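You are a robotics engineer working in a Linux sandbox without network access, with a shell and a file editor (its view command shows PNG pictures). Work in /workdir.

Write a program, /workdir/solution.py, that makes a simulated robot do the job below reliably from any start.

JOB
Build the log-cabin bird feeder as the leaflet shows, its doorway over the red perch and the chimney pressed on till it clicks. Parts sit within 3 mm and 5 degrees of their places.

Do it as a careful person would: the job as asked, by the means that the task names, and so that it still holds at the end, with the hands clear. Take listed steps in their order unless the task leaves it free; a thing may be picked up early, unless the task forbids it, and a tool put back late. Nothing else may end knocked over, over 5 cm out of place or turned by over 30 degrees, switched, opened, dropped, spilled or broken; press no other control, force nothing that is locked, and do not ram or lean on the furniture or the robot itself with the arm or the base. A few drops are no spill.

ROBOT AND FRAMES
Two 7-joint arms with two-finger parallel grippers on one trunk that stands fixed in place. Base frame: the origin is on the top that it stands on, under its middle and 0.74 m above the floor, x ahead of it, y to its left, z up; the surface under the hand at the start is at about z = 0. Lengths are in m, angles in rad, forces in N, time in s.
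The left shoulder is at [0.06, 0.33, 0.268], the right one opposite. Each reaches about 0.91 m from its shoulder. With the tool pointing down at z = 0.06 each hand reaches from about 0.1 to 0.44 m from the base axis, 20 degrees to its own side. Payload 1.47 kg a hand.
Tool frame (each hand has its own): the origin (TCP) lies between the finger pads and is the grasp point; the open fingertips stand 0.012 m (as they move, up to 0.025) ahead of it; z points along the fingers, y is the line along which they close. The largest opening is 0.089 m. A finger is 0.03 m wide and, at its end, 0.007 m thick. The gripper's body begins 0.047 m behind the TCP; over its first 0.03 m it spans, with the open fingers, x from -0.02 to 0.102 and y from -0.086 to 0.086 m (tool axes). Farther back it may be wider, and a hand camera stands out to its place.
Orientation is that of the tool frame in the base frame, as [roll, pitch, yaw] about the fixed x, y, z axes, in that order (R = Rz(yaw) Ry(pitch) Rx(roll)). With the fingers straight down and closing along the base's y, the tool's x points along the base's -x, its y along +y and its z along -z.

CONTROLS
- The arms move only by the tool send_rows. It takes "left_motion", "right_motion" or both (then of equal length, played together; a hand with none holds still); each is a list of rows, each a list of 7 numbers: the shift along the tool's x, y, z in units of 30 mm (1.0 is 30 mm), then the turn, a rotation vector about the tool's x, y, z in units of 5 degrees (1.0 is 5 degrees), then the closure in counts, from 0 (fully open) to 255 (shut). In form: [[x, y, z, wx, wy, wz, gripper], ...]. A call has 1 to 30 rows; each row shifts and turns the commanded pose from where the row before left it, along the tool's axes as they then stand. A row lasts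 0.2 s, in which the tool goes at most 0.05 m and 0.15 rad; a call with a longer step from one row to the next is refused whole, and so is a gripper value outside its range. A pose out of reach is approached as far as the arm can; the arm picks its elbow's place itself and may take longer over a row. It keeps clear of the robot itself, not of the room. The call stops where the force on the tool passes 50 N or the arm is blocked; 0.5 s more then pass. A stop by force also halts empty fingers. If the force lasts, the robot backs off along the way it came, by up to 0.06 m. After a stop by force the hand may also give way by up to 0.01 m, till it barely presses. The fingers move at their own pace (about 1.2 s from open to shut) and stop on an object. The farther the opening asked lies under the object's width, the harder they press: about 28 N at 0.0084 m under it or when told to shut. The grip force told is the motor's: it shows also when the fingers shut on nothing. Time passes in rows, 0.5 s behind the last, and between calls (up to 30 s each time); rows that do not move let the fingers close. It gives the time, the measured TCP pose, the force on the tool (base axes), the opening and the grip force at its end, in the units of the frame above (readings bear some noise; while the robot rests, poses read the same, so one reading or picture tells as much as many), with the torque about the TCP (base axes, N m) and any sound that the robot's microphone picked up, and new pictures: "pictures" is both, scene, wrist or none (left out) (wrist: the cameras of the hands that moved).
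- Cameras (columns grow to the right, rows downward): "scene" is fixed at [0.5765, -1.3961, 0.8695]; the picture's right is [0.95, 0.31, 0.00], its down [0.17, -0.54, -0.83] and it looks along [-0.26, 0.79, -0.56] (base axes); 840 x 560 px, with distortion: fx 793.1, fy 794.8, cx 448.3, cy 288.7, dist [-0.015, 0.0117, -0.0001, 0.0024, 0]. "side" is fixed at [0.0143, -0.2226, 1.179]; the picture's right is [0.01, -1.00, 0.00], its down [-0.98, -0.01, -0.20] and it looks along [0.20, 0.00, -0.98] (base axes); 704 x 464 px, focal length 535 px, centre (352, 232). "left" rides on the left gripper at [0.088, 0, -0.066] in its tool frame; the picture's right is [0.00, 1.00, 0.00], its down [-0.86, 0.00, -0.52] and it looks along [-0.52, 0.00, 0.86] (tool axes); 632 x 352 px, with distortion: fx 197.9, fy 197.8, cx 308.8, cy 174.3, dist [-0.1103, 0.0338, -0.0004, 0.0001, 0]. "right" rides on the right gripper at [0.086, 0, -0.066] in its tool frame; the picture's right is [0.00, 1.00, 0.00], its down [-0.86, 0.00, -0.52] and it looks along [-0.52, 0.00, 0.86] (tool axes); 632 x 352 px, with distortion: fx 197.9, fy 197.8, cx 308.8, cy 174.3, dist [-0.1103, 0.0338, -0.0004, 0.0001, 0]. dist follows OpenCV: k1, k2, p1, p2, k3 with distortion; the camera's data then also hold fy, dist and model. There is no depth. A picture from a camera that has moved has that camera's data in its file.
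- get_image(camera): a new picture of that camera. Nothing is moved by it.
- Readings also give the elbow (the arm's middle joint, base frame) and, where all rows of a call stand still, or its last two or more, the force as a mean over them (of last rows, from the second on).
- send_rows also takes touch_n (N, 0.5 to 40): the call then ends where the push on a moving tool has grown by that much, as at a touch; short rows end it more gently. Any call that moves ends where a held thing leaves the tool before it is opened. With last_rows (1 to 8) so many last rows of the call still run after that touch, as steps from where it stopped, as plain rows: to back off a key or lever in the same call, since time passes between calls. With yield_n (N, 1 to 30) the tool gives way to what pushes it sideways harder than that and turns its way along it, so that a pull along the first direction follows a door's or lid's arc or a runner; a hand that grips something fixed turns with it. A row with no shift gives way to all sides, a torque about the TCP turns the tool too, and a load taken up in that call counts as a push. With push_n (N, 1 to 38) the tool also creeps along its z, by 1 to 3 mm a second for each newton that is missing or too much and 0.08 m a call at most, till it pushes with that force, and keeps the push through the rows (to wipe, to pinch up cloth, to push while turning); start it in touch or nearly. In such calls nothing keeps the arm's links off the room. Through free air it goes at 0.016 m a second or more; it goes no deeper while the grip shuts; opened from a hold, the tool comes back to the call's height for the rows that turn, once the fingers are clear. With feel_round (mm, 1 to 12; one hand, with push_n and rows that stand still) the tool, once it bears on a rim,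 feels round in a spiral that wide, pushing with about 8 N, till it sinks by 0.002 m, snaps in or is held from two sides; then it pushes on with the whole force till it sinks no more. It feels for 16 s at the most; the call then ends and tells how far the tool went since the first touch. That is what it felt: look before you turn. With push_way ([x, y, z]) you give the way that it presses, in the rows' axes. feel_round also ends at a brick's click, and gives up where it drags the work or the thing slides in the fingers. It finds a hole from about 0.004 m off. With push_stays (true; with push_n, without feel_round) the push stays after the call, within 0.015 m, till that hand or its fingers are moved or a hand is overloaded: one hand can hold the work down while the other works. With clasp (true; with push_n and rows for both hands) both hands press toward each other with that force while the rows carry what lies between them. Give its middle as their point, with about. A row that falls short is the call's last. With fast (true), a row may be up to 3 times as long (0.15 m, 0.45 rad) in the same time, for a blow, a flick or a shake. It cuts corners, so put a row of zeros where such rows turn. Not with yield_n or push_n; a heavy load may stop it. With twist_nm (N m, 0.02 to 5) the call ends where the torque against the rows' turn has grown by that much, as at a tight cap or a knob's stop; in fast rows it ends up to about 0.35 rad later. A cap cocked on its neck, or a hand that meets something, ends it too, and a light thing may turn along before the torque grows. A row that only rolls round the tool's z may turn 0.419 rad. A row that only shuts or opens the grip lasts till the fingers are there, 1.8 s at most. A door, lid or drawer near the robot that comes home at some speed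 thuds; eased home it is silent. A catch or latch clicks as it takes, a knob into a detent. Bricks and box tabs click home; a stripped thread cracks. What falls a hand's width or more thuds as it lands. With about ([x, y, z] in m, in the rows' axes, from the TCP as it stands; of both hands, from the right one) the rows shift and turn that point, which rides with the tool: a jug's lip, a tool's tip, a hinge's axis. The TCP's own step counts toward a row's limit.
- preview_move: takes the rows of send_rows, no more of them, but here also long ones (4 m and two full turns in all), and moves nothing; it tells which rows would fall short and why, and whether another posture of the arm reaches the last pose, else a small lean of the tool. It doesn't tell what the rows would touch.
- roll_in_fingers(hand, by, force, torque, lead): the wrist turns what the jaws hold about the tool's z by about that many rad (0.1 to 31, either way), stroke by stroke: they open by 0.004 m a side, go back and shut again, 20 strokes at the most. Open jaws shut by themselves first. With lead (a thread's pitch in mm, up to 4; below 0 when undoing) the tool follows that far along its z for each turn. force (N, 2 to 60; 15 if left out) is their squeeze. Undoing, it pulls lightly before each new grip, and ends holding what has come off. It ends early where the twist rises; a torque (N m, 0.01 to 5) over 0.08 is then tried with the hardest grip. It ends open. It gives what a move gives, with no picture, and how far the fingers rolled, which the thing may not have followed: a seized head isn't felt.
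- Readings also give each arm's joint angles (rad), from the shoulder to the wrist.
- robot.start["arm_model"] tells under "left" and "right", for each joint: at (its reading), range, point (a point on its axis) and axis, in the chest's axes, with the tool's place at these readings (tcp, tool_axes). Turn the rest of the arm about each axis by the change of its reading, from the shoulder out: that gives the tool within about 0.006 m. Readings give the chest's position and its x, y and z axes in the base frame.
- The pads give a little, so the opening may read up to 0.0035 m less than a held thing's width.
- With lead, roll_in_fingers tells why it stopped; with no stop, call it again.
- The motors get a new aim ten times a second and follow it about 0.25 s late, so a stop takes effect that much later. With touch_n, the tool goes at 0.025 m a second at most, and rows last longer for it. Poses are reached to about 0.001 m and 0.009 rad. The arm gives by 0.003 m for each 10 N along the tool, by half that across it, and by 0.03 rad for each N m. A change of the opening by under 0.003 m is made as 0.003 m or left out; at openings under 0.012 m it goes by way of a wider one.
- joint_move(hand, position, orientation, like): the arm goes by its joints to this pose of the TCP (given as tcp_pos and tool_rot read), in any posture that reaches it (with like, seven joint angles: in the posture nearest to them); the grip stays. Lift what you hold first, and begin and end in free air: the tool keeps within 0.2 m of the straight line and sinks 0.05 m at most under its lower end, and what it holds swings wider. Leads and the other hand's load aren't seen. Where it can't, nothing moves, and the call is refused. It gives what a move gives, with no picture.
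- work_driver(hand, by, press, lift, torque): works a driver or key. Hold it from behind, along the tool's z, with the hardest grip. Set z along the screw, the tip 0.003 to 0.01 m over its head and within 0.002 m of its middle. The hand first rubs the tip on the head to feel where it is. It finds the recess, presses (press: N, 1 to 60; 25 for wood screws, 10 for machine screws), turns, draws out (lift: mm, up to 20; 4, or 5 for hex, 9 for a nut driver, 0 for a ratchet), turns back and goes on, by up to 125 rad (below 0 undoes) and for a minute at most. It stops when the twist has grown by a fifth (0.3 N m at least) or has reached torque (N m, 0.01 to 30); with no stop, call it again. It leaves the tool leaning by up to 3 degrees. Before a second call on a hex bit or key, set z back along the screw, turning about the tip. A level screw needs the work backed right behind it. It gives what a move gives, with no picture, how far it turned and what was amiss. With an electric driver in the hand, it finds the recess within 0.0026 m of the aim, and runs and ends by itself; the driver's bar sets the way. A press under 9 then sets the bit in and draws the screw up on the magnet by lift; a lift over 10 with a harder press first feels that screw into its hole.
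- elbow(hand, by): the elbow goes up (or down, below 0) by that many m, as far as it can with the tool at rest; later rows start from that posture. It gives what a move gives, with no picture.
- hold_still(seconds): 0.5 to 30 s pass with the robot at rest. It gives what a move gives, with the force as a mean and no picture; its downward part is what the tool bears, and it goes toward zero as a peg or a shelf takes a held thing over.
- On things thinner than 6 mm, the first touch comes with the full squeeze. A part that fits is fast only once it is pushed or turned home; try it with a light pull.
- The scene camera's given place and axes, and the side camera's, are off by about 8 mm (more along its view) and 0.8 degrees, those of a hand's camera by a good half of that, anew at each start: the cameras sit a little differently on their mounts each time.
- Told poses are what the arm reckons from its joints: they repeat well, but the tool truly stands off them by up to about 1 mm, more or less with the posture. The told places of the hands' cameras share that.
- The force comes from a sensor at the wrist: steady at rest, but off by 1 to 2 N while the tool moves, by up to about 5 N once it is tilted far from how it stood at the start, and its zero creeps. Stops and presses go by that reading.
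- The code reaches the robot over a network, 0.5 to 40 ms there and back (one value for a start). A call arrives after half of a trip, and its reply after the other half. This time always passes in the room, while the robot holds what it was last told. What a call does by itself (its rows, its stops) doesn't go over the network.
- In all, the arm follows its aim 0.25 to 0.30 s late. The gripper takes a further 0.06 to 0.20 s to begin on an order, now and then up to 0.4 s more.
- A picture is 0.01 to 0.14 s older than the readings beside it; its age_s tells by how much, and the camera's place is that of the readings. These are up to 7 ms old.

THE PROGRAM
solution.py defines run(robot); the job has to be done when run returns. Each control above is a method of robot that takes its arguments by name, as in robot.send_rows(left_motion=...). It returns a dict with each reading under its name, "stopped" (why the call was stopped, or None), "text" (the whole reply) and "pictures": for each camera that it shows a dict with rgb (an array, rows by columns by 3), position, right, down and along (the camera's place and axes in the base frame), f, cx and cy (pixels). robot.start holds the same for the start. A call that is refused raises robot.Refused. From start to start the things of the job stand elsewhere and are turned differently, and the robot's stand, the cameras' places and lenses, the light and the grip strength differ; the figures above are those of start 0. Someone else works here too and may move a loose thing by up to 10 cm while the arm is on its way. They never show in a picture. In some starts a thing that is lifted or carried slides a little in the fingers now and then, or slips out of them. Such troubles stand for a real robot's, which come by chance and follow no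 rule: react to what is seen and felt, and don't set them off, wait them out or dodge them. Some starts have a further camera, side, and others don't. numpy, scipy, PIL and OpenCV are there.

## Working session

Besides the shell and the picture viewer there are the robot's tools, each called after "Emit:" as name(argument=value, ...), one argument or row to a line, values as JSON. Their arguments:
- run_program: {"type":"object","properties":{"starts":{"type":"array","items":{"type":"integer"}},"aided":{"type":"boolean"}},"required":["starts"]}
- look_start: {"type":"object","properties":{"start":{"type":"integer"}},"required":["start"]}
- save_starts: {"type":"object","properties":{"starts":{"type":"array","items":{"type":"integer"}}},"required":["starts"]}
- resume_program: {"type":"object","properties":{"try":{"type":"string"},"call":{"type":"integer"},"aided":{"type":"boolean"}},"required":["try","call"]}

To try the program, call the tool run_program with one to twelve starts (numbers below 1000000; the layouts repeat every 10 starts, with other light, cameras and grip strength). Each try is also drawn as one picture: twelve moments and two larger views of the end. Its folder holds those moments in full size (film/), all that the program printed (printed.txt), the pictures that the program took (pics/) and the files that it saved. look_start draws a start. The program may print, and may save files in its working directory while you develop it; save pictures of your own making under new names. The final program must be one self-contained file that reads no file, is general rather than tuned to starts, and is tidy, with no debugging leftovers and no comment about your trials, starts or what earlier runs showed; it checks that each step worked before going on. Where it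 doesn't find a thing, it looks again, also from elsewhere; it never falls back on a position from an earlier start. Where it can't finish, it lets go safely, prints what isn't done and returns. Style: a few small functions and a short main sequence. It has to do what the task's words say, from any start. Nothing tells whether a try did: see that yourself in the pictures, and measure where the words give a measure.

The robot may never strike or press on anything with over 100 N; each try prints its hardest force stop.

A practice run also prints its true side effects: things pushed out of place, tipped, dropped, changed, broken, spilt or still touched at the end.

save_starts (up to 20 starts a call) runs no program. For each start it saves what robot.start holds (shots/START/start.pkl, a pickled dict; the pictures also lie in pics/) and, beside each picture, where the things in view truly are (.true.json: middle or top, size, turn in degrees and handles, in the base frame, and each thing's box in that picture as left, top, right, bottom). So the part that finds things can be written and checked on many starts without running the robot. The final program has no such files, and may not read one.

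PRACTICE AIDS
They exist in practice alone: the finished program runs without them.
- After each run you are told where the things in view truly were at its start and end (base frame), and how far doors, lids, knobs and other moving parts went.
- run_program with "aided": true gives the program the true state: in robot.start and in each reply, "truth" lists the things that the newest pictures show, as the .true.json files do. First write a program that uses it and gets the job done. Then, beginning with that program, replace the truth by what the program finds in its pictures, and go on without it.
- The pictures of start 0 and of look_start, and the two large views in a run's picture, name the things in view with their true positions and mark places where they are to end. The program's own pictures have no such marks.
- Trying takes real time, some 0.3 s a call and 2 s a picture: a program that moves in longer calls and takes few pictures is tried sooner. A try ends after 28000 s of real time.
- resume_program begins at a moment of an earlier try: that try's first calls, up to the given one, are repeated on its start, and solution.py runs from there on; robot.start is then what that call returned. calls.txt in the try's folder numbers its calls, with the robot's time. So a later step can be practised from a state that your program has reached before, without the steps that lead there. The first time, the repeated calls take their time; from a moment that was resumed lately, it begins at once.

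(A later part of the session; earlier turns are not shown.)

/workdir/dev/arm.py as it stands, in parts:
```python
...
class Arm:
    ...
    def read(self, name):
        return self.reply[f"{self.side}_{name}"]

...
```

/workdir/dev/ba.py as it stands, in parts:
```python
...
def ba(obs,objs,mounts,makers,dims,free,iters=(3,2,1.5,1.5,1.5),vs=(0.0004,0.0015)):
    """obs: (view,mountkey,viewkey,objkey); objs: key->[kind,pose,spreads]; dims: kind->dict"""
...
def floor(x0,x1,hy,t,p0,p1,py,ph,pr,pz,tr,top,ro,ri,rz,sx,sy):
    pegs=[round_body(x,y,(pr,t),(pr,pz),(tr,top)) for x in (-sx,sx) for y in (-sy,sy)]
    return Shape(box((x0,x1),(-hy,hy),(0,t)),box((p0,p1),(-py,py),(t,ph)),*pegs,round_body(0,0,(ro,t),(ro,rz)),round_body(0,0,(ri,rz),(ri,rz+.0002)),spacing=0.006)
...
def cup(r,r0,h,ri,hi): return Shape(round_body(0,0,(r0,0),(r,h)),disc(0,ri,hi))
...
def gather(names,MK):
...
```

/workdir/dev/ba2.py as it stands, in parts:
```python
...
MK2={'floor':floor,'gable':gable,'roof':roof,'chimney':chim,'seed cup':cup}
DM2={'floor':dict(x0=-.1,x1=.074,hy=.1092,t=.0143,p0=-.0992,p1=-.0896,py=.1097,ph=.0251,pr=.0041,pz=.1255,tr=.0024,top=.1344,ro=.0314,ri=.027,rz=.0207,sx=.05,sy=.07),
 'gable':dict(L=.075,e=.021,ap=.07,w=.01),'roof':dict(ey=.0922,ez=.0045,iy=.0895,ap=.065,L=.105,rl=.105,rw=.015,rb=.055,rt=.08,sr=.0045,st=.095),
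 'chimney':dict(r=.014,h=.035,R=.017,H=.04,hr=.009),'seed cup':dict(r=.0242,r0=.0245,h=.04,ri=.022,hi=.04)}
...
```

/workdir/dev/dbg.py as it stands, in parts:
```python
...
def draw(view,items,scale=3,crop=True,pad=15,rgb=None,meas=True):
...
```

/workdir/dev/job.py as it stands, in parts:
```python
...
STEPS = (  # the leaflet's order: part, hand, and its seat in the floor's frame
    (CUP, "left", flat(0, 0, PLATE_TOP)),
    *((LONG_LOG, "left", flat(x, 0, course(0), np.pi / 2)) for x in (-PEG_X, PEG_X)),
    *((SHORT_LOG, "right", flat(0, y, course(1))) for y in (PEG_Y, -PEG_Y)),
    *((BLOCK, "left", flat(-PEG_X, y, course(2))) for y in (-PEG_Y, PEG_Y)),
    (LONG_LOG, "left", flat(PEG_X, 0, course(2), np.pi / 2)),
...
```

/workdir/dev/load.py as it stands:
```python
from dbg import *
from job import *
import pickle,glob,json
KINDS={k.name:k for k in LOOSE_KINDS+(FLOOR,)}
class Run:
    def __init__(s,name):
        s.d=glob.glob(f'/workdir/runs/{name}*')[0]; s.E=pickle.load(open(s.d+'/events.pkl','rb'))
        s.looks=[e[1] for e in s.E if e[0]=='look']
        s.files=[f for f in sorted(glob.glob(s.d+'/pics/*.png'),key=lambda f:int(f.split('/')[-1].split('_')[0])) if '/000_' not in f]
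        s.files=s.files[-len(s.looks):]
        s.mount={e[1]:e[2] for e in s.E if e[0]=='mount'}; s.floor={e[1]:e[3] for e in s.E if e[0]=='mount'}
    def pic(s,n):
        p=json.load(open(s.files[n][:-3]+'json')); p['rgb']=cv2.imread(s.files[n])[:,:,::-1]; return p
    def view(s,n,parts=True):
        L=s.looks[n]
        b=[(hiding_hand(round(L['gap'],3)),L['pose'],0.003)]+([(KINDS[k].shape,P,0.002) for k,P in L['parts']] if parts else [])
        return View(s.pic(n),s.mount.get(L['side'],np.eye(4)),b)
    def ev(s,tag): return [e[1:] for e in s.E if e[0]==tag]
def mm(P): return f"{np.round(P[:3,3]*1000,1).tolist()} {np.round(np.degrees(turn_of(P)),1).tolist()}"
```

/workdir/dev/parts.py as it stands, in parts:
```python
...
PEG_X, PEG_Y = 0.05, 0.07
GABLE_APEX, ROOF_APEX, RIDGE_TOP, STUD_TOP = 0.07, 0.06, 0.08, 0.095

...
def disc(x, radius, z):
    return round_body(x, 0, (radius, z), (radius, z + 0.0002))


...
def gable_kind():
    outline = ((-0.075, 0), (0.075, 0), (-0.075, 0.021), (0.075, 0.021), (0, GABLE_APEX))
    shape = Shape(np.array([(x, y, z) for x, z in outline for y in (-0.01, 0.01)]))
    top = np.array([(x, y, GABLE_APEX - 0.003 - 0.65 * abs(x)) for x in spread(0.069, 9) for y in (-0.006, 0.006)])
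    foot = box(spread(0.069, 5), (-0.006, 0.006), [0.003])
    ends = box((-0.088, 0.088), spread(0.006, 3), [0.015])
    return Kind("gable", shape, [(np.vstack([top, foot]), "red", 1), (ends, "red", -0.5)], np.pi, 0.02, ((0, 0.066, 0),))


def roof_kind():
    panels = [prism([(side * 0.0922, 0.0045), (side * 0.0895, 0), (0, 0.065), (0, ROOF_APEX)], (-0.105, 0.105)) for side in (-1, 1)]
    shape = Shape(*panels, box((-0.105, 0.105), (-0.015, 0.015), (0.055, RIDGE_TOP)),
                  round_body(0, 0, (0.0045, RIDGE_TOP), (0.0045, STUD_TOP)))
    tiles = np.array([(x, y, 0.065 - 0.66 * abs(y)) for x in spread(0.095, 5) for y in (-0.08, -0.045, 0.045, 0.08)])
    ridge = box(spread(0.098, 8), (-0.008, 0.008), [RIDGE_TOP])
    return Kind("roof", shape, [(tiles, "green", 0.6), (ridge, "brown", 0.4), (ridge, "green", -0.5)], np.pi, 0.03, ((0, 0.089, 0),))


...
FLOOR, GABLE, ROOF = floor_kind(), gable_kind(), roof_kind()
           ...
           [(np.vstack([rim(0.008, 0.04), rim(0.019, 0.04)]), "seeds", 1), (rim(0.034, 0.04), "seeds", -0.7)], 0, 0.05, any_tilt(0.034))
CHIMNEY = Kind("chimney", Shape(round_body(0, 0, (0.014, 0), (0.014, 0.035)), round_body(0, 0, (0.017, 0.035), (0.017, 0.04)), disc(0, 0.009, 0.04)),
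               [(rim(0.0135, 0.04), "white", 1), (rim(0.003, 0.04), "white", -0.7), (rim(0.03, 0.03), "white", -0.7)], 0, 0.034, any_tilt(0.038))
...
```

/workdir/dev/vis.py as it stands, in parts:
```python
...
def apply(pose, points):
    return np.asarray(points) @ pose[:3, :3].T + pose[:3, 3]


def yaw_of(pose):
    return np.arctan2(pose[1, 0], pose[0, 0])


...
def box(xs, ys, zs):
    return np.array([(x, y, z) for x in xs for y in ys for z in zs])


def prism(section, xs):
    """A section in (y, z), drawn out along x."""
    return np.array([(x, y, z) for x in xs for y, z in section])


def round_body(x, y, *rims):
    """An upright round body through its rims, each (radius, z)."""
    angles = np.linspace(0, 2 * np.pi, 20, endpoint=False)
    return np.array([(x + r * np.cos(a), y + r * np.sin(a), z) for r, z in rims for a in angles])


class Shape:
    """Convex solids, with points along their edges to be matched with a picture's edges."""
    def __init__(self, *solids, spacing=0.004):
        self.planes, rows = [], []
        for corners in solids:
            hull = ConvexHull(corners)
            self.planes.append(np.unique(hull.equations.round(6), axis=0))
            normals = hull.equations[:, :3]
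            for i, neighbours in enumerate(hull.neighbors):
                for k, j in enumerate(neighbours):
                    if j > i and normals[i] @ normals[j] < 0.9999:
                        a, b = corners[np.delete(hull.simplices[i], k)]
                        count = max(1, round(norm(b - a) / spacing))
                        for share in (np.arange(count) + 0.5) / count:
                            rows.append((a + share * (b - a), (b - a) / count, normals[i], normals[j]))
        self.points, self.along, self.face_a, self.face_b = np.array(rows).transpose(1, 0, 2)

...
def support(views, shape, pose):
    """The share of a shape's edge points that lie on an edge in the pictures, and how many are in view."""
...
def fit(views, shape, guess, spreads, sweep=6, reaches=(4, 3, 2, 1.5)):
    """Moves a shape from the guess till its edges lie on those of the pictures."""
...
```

View /workdir/v/a.png

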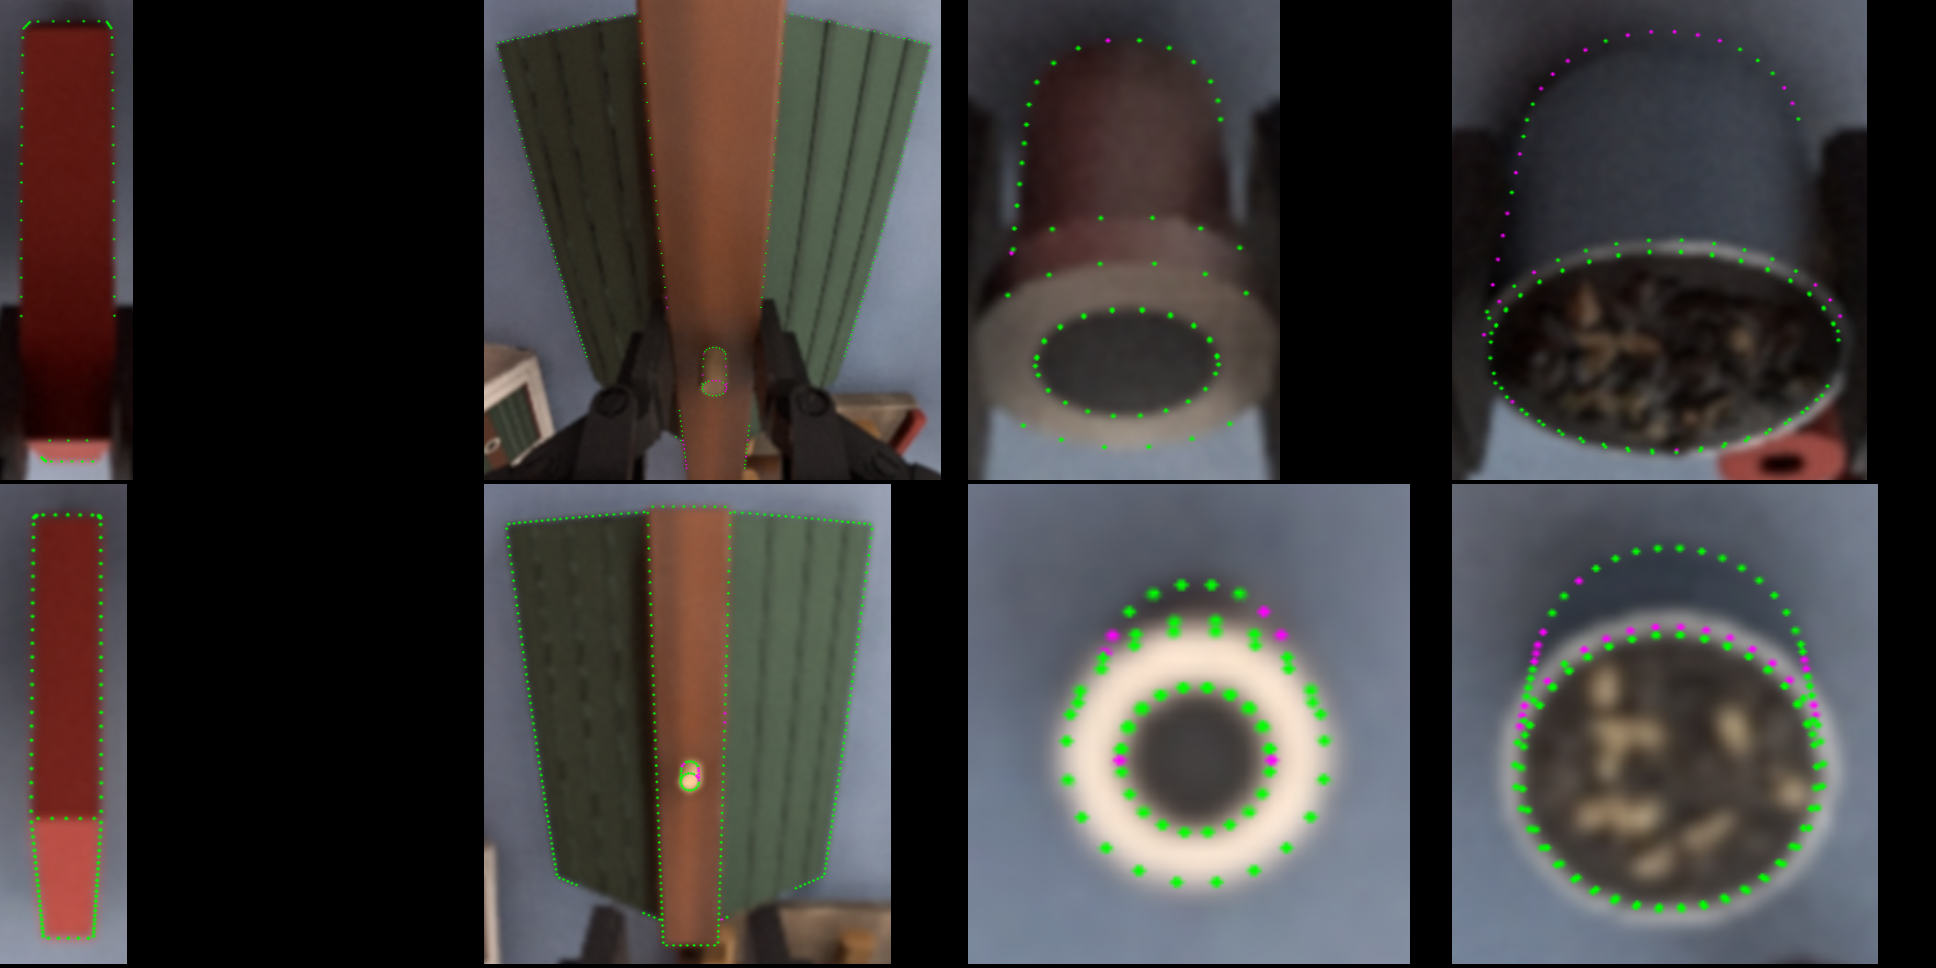

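```bash
cd /workdir/dev; cat > ba3.py <<'EOF'
from ba2 import *
names=[f'015_start{s}' for s in (20,21,22,23,24,27,28,29,25,26)]
MK3={k:MK2[k] for k in ('floor','seed cup')}
DM2['seed cup']=dict(r=.0255,r0=.025,h=.04,ri=.023,hi=.04)
obs,objs,mounts=gather(names,MK3)
D,M,O=ba(obs,objs,mounts,MK3,DM2,{'floor':['t'],'seed cup':['r','r0','ri']},iters=(2,1.5,1.5,1,1,1,1))
out=[]
c=[o for o in obs if O[o[3]][0]=='seed cup']
for v,_,_,ok in c[:12]:
    im=draw(v,[(cup(**D['seed cup']),O[ok][1])],3,pad=8); f=300/max(im.shape[:2]); im=cv2.resize(im,None,fx=f,fy=f)
    out.append(np.pad(im,((0,304-im.shape[0]),(0,304-im.shape[1]),(0,0))))
cv2.imwrite('../v/a.png',np.vstack([np.hstack(out[:6]),np.hstack(out[6:])]))
EOF
python3 ba3.py
python3 - <<'EOF'
import re
p='/workdir/dev/vis.py'; s=open(p).read()
s=s.replace("        self.planes, rows = [], []\n","        self.solids, self.planes, rows = solids, [], []\n")
open(p,'w').write(s)
p='/workdir/dev/parts.py'; s=open(p).read()
s=s.replace("outline = ((-0.075, 0), (0.075, 0), (-0.075, 0.021), (0.075, 0.021), (0, GABLE_APEX))","outline = ((-0.0744, 0), (0.0744, 0), (-0.0744, 0.0206), (0.0744, 0.0206), (0, GABLE_APEX))")
s=s.replace("for x, z in outline for y in (-0.01, 0.01)]","for x, z in outline for y in (-0.0098, 0.0098)]")
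s=s.replace("prism([(side * 0.0922, 0.0045), (side * 0.0895, 0), (0, 0.065), (0, ROOF_APEX)], (-0.105, 0.105))","prism([(side * 0.0918, 0.0075), (side * 0.0875, 0), (0, 0.068), (0, 0.06)], (-0.1045, 0.1045))")
s=s.replace("box((-0.105, 0.105), (-0.015, 0.015), (0.055, RIDGE_TOP))","box((-0.1045, 0.1045), (-0.0154, 0.0154), (0.055, RIDGE_TOP))")
s=s.replace("round_body(0, 0, (0.0045, RIDGE_TOP), (0.0045, STUD_TOP))","round_body(0, 0, (0.004, RIDGE_TOP), (0.004, STUD_TOP))")
s=s.replace("GABLE_APEX, ROOF_APEX, RIDGE_TOP, STUD_TOP = 0.07, 0.06, 0.08, 0.095","GABLE_APEX, RIDGE_TOP, STUD_TOP = 0.0698, 0.0796, 0.0943")
s=s.replace("round_body(0, 0, (0.014, 0), (0.014, 0.035)), round_body(0, 0, (0.017, 0.035), (0.017, 0.04)), disc(0, 0.009, 0.04)","round_body(0, 0, (0.0138, 0), (0.0138, 0.0343)), round_body(0, 0, (0.0171, 0.0343), (0.0171, 0.04)), disc(0, 0.0098, 0.04)")
open(p,'w').write(s)
EOF
cat > comp.py <<'EOF'
from load import *
import sys
def compound(k):
    parts=[(FLOOR,np.eye(4))]+[(kind,seat) for kind,_,seat in STEPS[:k]]
    return Shape(*(apply(seat,solid) for kind,seat in parts for solid in kind.shape.solids),spacing=0.006)
C=[compound(k) for k in range(17)]
if __name__=='__main__':
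  for s in sys.argv[1:]:
    r=Run(s); k=-1; fl=r.floor['right']; old=fl.copy(); print(s,mm(r.floor['left']),mm(fl)); line=[]
    for e in r.E:
        if e[0]=='step': k+=1
        if e[0]=='hold': kind=KINDS[e[2][0]]; P=e[2][-1]
        if e[0]=='floor':
            v=r.view(e[1],False); v.blockers.append((kind.shape,P,0.002))
            fl=fit([v],C[k],fl,(0.003,0.003,0,0,0,0.02),sweep=3); sp=support([v],C[k],fl)
            if k<15: old=old@e[2][0]
            f=lambda p:f"{p[0,3]*1000-305:.1f},{p[1,3]*1000+260:.1f},{np.degrees(yaw_of(p)):.1f}"
            line.append(f"{k+1}{r.looks[e[1]]['side'][0]} [{f(old)}]->[{f(fl)}] {sp[0]:.2f}/{sp[1]}")
    print('  '+'\n  '.join('  '.join(line[i:i+4]) for i in range(0,len(line),4)))
EOF
time python3 comp.py 015_start20 015_start23 015_start24 015_start27 015_start29
```

```text
floor 0.62 {'t': 14.15}
seed cup 0.52 {'r': 25.07, 'r0': 24.39, 'ri': 23.14}
015_start20 [304.5, -261.2, 0.0] [0.0, 0.0, -0.3] [304.6, -260.8, 0.0] [0.0, 0.0, -0.2]
  1l [-0.4,-1.6,-0.3]->[-0.4,-1.6,-0.3] 0.75/451  2l [-0.7,-0.6,-0.3]->[-0.6,-0.7,-0.3] 0.77/300  3l [-1.7,-1.7,-0.3]->[-1.7,-1.6,-0.3] 0.85/410  4r [-1.0,-2.0,-0.1]->[-0.9,-1.7,-0.2] 0.76/500
  5r [-0.7,-1.0,-0.4]->[-0.6,-1.5,-0.5] 0.74/500  6l [0.0,-2.4,-0.4]->[-0.0,-2.3,-0.4] 0.77/758  7l [-0.9,-2.7,-0.5]->[-0.9,-2.8,-0.5] 0.74/547  8l [-0.5,-1.8,-0.4]->[-0.5,-1.8,-0.4] 0.81/434
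  9r [-0.9,-2.5,-0.0]->[-0.4,-1.3,-0.2] 0.73/544  10r [-0.0,-1.3,0.2]->[-0.5,-1.5,-0.3] 0.73/559  11l [-1.3,-2.0,0.2]->[-0.9,-1.8,-0.0] 0.76/406  12l [-0.8,-1.8,-0.1]->[-0.6,-1.9,-0.1] 0.73/398
  13r [1.9,-0.8,-0.2]->[0.0,-2.0,0.0] 0.75/572  14r [1.6,-0.9,-0.0]->[0.7,-1.9,-0.4] 0.75/506  15r [1.6,-0.9,-0.0]->[0.7,-1.9,-0.4] 0.00/0  16l [1.6,-0.9,-0.0]->[0.2,-1.8,-0.4] 0.84/174
015_start23 [304.4, -260.5, 0.0] [0.0, 0.0, -0.0] [304.7, -260.2, 0.0] [0.0, 0.0, -0.0]
  1l [-0.3,-0.3,0.1]->[-0.3,-0.3,0.1] 0.74/429  2l [-1.2,-1.1,0.4]->[-1.1,-1.0,0.3] 0.75/274  3l [-1.1,-1.7,0.2]->[-0.9,-1.8,0.3] 0.77/363  4r [-0.5,-2.0,-0.1]->[-0.2,-2.2,-0.1] 0.79/496
  5r [-0.3,-1.4,0.0]->[0.1,-2.1,-0.2] 0.68/495  6l [-0.2,-1.7,0.0]->[0.1,-2.1,-0.0] 0.73/743  7l [-0.2,-2.1,-0.1]->[-0.1,-2.3,-0.1] 0.69/544  8l [-0.7,-1.7,0.0]->[-0.5,-1.8,0.1] 0.73/437
  9r [-0.5,-2.0,0.3]->[1.0,-1.8,-0.3] 0.78/515  10r [-0.4,-2.2,-0.2]->[0.3,-2.0,0.1] 0.72/569  11l [-0.9,-2.2,0.3]->[-0.0,-2.2,-0.1] 0.69/373  12l [-0.6,-2.5,-0.1]->[-1.0,-2.6,0.1] 0.65/349
  13r [0.6,-0.7,0.3]->[0.3,-2.0,-0.1] 0.70/582  14r [-1.2,2.3,0.4]->[0.9,-1.9,-0.2] 0.76/486  15r [-1.2,2.3,0.4]->[0.9,-1.9,-0.2] 0.00/0  16l [-1.2,2.3,0.4]->[-0.5,0.3,0.1] 0.88/186
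015_start24 [304.3, -259.9, 0.0] [0.0, 0.0, -0.2] [304.7, -259.7, 0.0] [0.0, 0.0, -0.0]
  1l [-0.5,-0.0,-0.1]->[-0.5,-0.0,-0.1] 0.86/444  2l [-0.6,-0.5,-0.2]->[-0.7,-0.5,-0.2] 0.75/287  3l [-1.0,-0.4,-0.3]->[-0.7,-0.4,-0.2] 0.85/377  4r [0.4,-0.3,-0.5]->[0.1,-0.3,-0.3] 0.69/432
  5r [0.4,-0.0,0.2]->[0.4,-0.9,-0.2] 0.70/451  6l [-0.2,-1.0,-0.3]->[-0.1,-1.2,-0.3] 0.76/755  7l [-0.8,-0.7,-0.2]->[-0.9,-1.0,-0.3] 0.73/529  8l [-0.2,-0.5,-0.5]->[-0.0,-0.7,-0.4] 0.79/415
  9r [1.1,0.0,-0.7]->[0.6,0.1,-0.3] 0.69/430  10r [1.1,-0.7,0.1]->[0.5,-0.9,-0.2] 0.60/564  11l [-0.1,-1.5,-0.7]->[-0.0,-1.1,-0.4] 0.75/397  12l [-0.1,-0.7,-0.6]->[0.8,-0.8,-0.5] 0.80/369
  13r [-1.4,0.1,-0.5]->[1.5,-0.2,-0.5] 0.64/538  14r [2.3,0.0,0.0]->[1.6,-0.9,-0.2] 0.63/437  15r [2.3,0.0,0.0]->[1.6,-0.9,-0.2] 0.00/0  16l [2.3,0.0,0.0]->[-0.2,0.6,0.2] 0.81/170
015_start27 [305.0, -261.3, 0.0] [0.0, 0.0, -0.1] [304.6, -260.3, 0.0] [0.0, 0.0, -0.0]
  1l [-0.1,-1.3,-0.2]->[-0.1,-1.3,-0.2] 0.78/442  2l [-0.1,-1.3,-0.1]->[-0.2,-1.3,-0.0] 0.71/250  3l [0.3,-1.5,-0.1]->[0.5,-1.5,0.0] 0.78/339  4r [-0.5,-0.3,0.4]->[0.2,-0.1,0.0] 0.74/502
  5r [0.5,-0.7,0.5]->[0.6,-0.7,0.5] 0.72/457  6l [0.3,-1.5,-0.0]->[0.2,-1.8,-0.1] 0.72/744  7l [-1.3,-1.8,-0.4]->[-1.1,-1.5,-0.4] 0.68/472  8l [-0.8,-1.6,-0.2]->[-0.6,-1.5,-0.1] 0.74/378
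  9r [-0.5,-0.6,-0.7]->[-0.1,-0.1,-0.5] 0.72/543  10r [-2.0,-0.5,-0.3]->[-0.7,-1.1,-0.2] 0.71/507  11l [-0.9,-1.1,0.0]->[-0.7,-1.1,-0.1] 0.70/336  12l [-0.3,-1.5,-0.5]->[-0.1,-1.3,-0.3] 0.73/337
  13r [1.2,-0.3,-0.1]->[0.6,-0.4,-0.5] 0.71/548  14r [0.7,-0.9,-0.8]->[-0.0,-1.7,-0.4] 0.78/486  15r [0.7,-0.9,-0.8]->[-0.0,-1.7,-0.4] 0.00/0  16l [0.7,-0.9,-0.8]->[-0.2,-1.6,-0.3] 0.75/177
015_start29 [304.1, -260.0, 0.0] [0.0, 0.0, -0.2] [304.2, -259.9, 0.0] [0.0, 0.0, -0.0]
  1l [-1.6,0.0,-0.0]->[-1.6,0.0,-0.0] 0.82/414  2l [-0.8,-0.1,-0.1]->[-0.7,-0.1,-0.2] 0.77/226  3l [-1.0,0.3,-0.2]->[-1.0,0.0,-0.1] 0.82/315  4r [-0.9,-0.2,0.1]->[-0.8,-0.3,0.0] 0.79/500
  5r [-1.4,0.7,-0.2]->[-1.0,-0.0,-0.2] 0.72/485  6l [-0.8,-0.3,-0.1]->[-1.1,-0.6,-0.2] 0.77/743  7l [-1.0,0.1,-0.3]->[-1.3,-0.1,-0.3] 0.69/642  8l [-1.2,0.2,-0.3]->[-1.1,0.4,-0.3] 0.73/368
  9r [-1.4,-0.1,0.0]->[-0.9,0.3,-0.1] 0.75/526  10r [-1.3,-0.0,0.6]->[-1.4,-0.0,0.3] 0.75/549  11l [-1.6,-0.6,0.1]->[-1.6,-0.5,-0.1] 0.74/337  12l [-2.3,0.6,0.1]->[-1.5,-0.1,-0.1] 0.78/324
  13r [-1.3,0.8,0.2]->[-0.9,0.6,0.1] 0.80/570  14r [1.8,2.0,0.8]->[-0.5,0.2,-0.3] 0.80/512  14r [2.4,2.3,0.3]->[-0.2,0.5,-0.3] 0.80/498  14r [-0.7,1.8,0.1]->[0.0,0.3,-0.2] 0.82/501
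  15r [-0.7,1.8,0.1]->[0.0,0.3,-0.2] 0.00/0  16l [-0.7,1.8,0.1]->[-1.5,1.0,-0.5] 0.77/175
real	0m9.596s
user	0m9.678s
sys	0m0.064s
```

View /workdir/v/a.png

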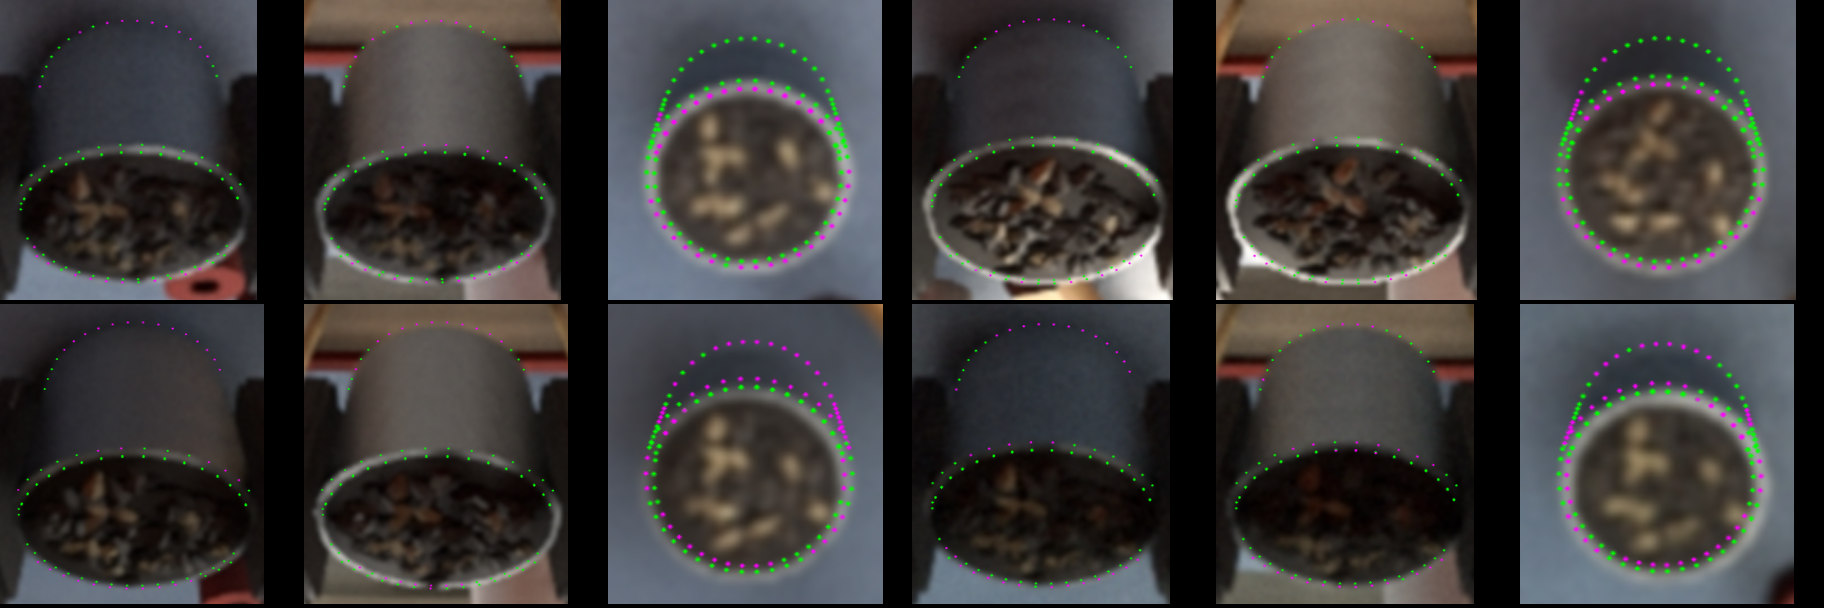

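```bash
cd /workdir; cat runs/015_*/log.txt | grep -o "heard: [a-z, ]*" | sort | uniq -c; for r in runs/015_*; do awk '/^step/{k=$2" "$3} /look#/{g=p} /gap/{match($0,/gap [0-9.]+ [0-9.]+/); p=substr($0,RSTART,RLENGTH)} /^ near/{print $2,$3,g}' $r/log.txt; done | sed 's/\[[^ ]*//' | awk '{k=$1; g=$(NF-1); f=$NF; if(!(k in lo)||g<lo[k])lo[k]=g; if(g>hi[k])hi[k]=g; if(!(k in fl)||f<fl[k])fl[k]=f; if(f>fh[k])fh[k]=f} END{for(k in lo)print k,lo[k],hi[k],fl[k],fh[k]}'; for r in runs/015_start2[0-4]; do tail -12 $r/log.txt | grep -E "push_n" | sed -E 's/ T\[[^]]*\]//; s/.head pan[^]]*\]//' | cut -c1-150; echo; done; grep -n -B12 -A3 setdown runs/015_start21/log.txt | cut -c1-220
```

```text
      8 heard: snap
      2 heard: thud
gable 0.0198 0.0201 22.7 28.2
chimney 0.0331 0.0333 23.2 28.4
seed 0.0495 0.05 23.0 27.9
short 0.0243 0.0245 22.4 28.5
long 0.0243 0.0245 22.1 28.4
roof 0.0319 0.032 23.0 27.8
door 0.0259 0.0282 22.7 28.1
  526.5 l n10 {'push_n': 12} p[0.306, -0.2625, 0.2715, -0.405, 0.005, -0.0066] F[0.0, 0.2, 12.0] gap 0.0 22.3  
  529.0 l n10 {'push_n': 22} p[0.3058, -0.2629, 0.2703, -0.405, 0.003, -0.0106] F[-2.5, 3.6, 21.7] gap 0.0 21.7  ['heard: snap']

  562.6 l n10 {'push_n': 12} p[0.3054, -0.2629, 0.2702, -0.401, 0.004, -0.0006] F[-1.4, 1.2, 11.6] gap 0.0 22.1  ['heard: snap']

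  528.3 l n10 {'push_n': 12} p[0.3054, -0.2639, 0.2711, -0.407, 0.003, -0.0036] F[-1.3, 1.6, 12.0] gap 0.0 17.3  
  530.8 l n10 {'push_n': 22} p[0.3054, -0.2641, 0.2701, -0.406, 0.005, -0.0066] F[-1.3, 4.8, 21.5] gap 0.0 17.2  ['heard: snap']

  540.4 l n10 {'push_n': 12} p[0.3057, -0.2602, 0.2708, -0.391, 0.004, 0.0006] F[-1.6, 2.1, 12.1] gap 0.0 18.0  
  543.0 l n10 {'push_n': 22} p[0.3058, -0.2598, 0.2698, -0.391, 0.005, -0.0056] F[-2.4, 5.1, 21.8] gap 0.0 18.0  ['heard: snap']

  545.5 l n10 {'push_n': 12} p[0.3059, -0.2601, 0.2712, -0.396, 0.001, -0.0026] F[-1.2, 1.7, 11.5] gap 0.0 21.7  
  548.1 l n10 {'push_n': 22} p[0.3061, -0.2599, 0.27, -0.391, 0.005, -0.0086] F[-2.7, 3.3, 22.8] gap 0.0 21.9  ['heard: snap']

308- grasp long log(226,-33,0,-2) [ 0.256 -0.034  0.033 -0.034 -0.4   -0.   ]
309-  377.1 l n18  p[0.2556, -0.0345, 0.1781, -0.037, -0.405, 0.0006] F[-1.1, 0.0, 0.2] T[0.01, -0.18, 0.01] gap 0.0323 0.0   off [-0.1, 0.3, -0.0] [0.1, -0.3, 0.1]
310-  look#58 left
311-  seen [long log(225,-34,0,-2) long log(209,5,0,1)] n=7
312-  379.8 l n1  p[0.2558, -0.0343, 0.1782, -0.039, -0.403, 0.0006] F[-1.0, -0.1, 0.7] T[0.01, -0.19, 0.0] gap 0.0363 0.1  
313-  381.0 l n3  p[0.2548, -0.0352, 0.1033, -0.039, -0.405, 0.0006] F[-0.5, -0.5, 0.5] T[0.06, -0.11, -0.02] gap 0.0363 0.0   off [0.0, 0.4, -0.3] [0.1, -0.3, 0.1]
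314-  384.5 l n15 {'touch_n': 4} p[0.2548, -0.0356, 0.0334, -0.036, -0.393, 0.0016] F[-0.9, -0.2, 0.4] T[0.03, -0.16, 0.0] gap 0.0363 0.1   off [0.0, 0.8, -0.4] [0.1, 0.4, -0.0]
315-  385.7 l n1  p[0.2548, -0.0356, 0.0333, -0.036, -0.393, 0.0016] F[-0.6, -0.1, 1.9] T[0.13, 0.07, -0.1] gap 0.0244 27.9  
316-  look#59 left
317- near long log [-0.3, -0.9, 0.0] [0.0, 0.0, -0.5] [0.8311 148] [224.4, -34.6, 0.0] [0.0, 0.0, -2.5]
318-  387.1 l n4  p[0.2541, -0.0343, 0.1887, -0.036, -0.393, 0.0036] F[-0.6, -0.1, 0.0] T[0.02, -0.13, 0.0] gap 0.0244 28.0   off [-0.6, -0.8, 0.1] [0.2, 0.2, -0.0]
319-  preview [0.256, -0.29, 0.129, -1.56, -0.393, 0.002]  short: row 7, 8, 9 (row 7: the arm is stretched; short by 0.017 m and 0.087 rad; no clear posture reaches the last pose from here; it does with the tool turned b
320: setdown long log [220.0, -60.0, 0.0] [0.0, 0.0, -2.6]
321-  388.8 l n5  p[0.2505, -0.0615, 0.093, -0.038, -0.393, 0.0016] F[-1.0, 0.0, 0.2] T[0.01, -0.18, 0.02] gap 0.0244 27.8   off [0.2, 0.5, 0.2] [0.0, 0.0, 0.1]
322-  392.2 l n13 {'touch_n': 4} p[0.2505, -0.0612, 0.0334, -0.038, -0.393, 0.0036] F[-0.9, 0.2, 0.6] T[-0.01, -0.19, 0.02] gap 0.0244 27.9 stopped in row 13 (left hand): TOUCH' 
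323-  393.2 l n1  p[0.2505, -0.0612, 0.0332, -0.036, -0.393, 0.0036] F[-0.7, -0.3, 0.4] T[0.04, -0.14, -0.01] gap 0.0323 0.2  
```

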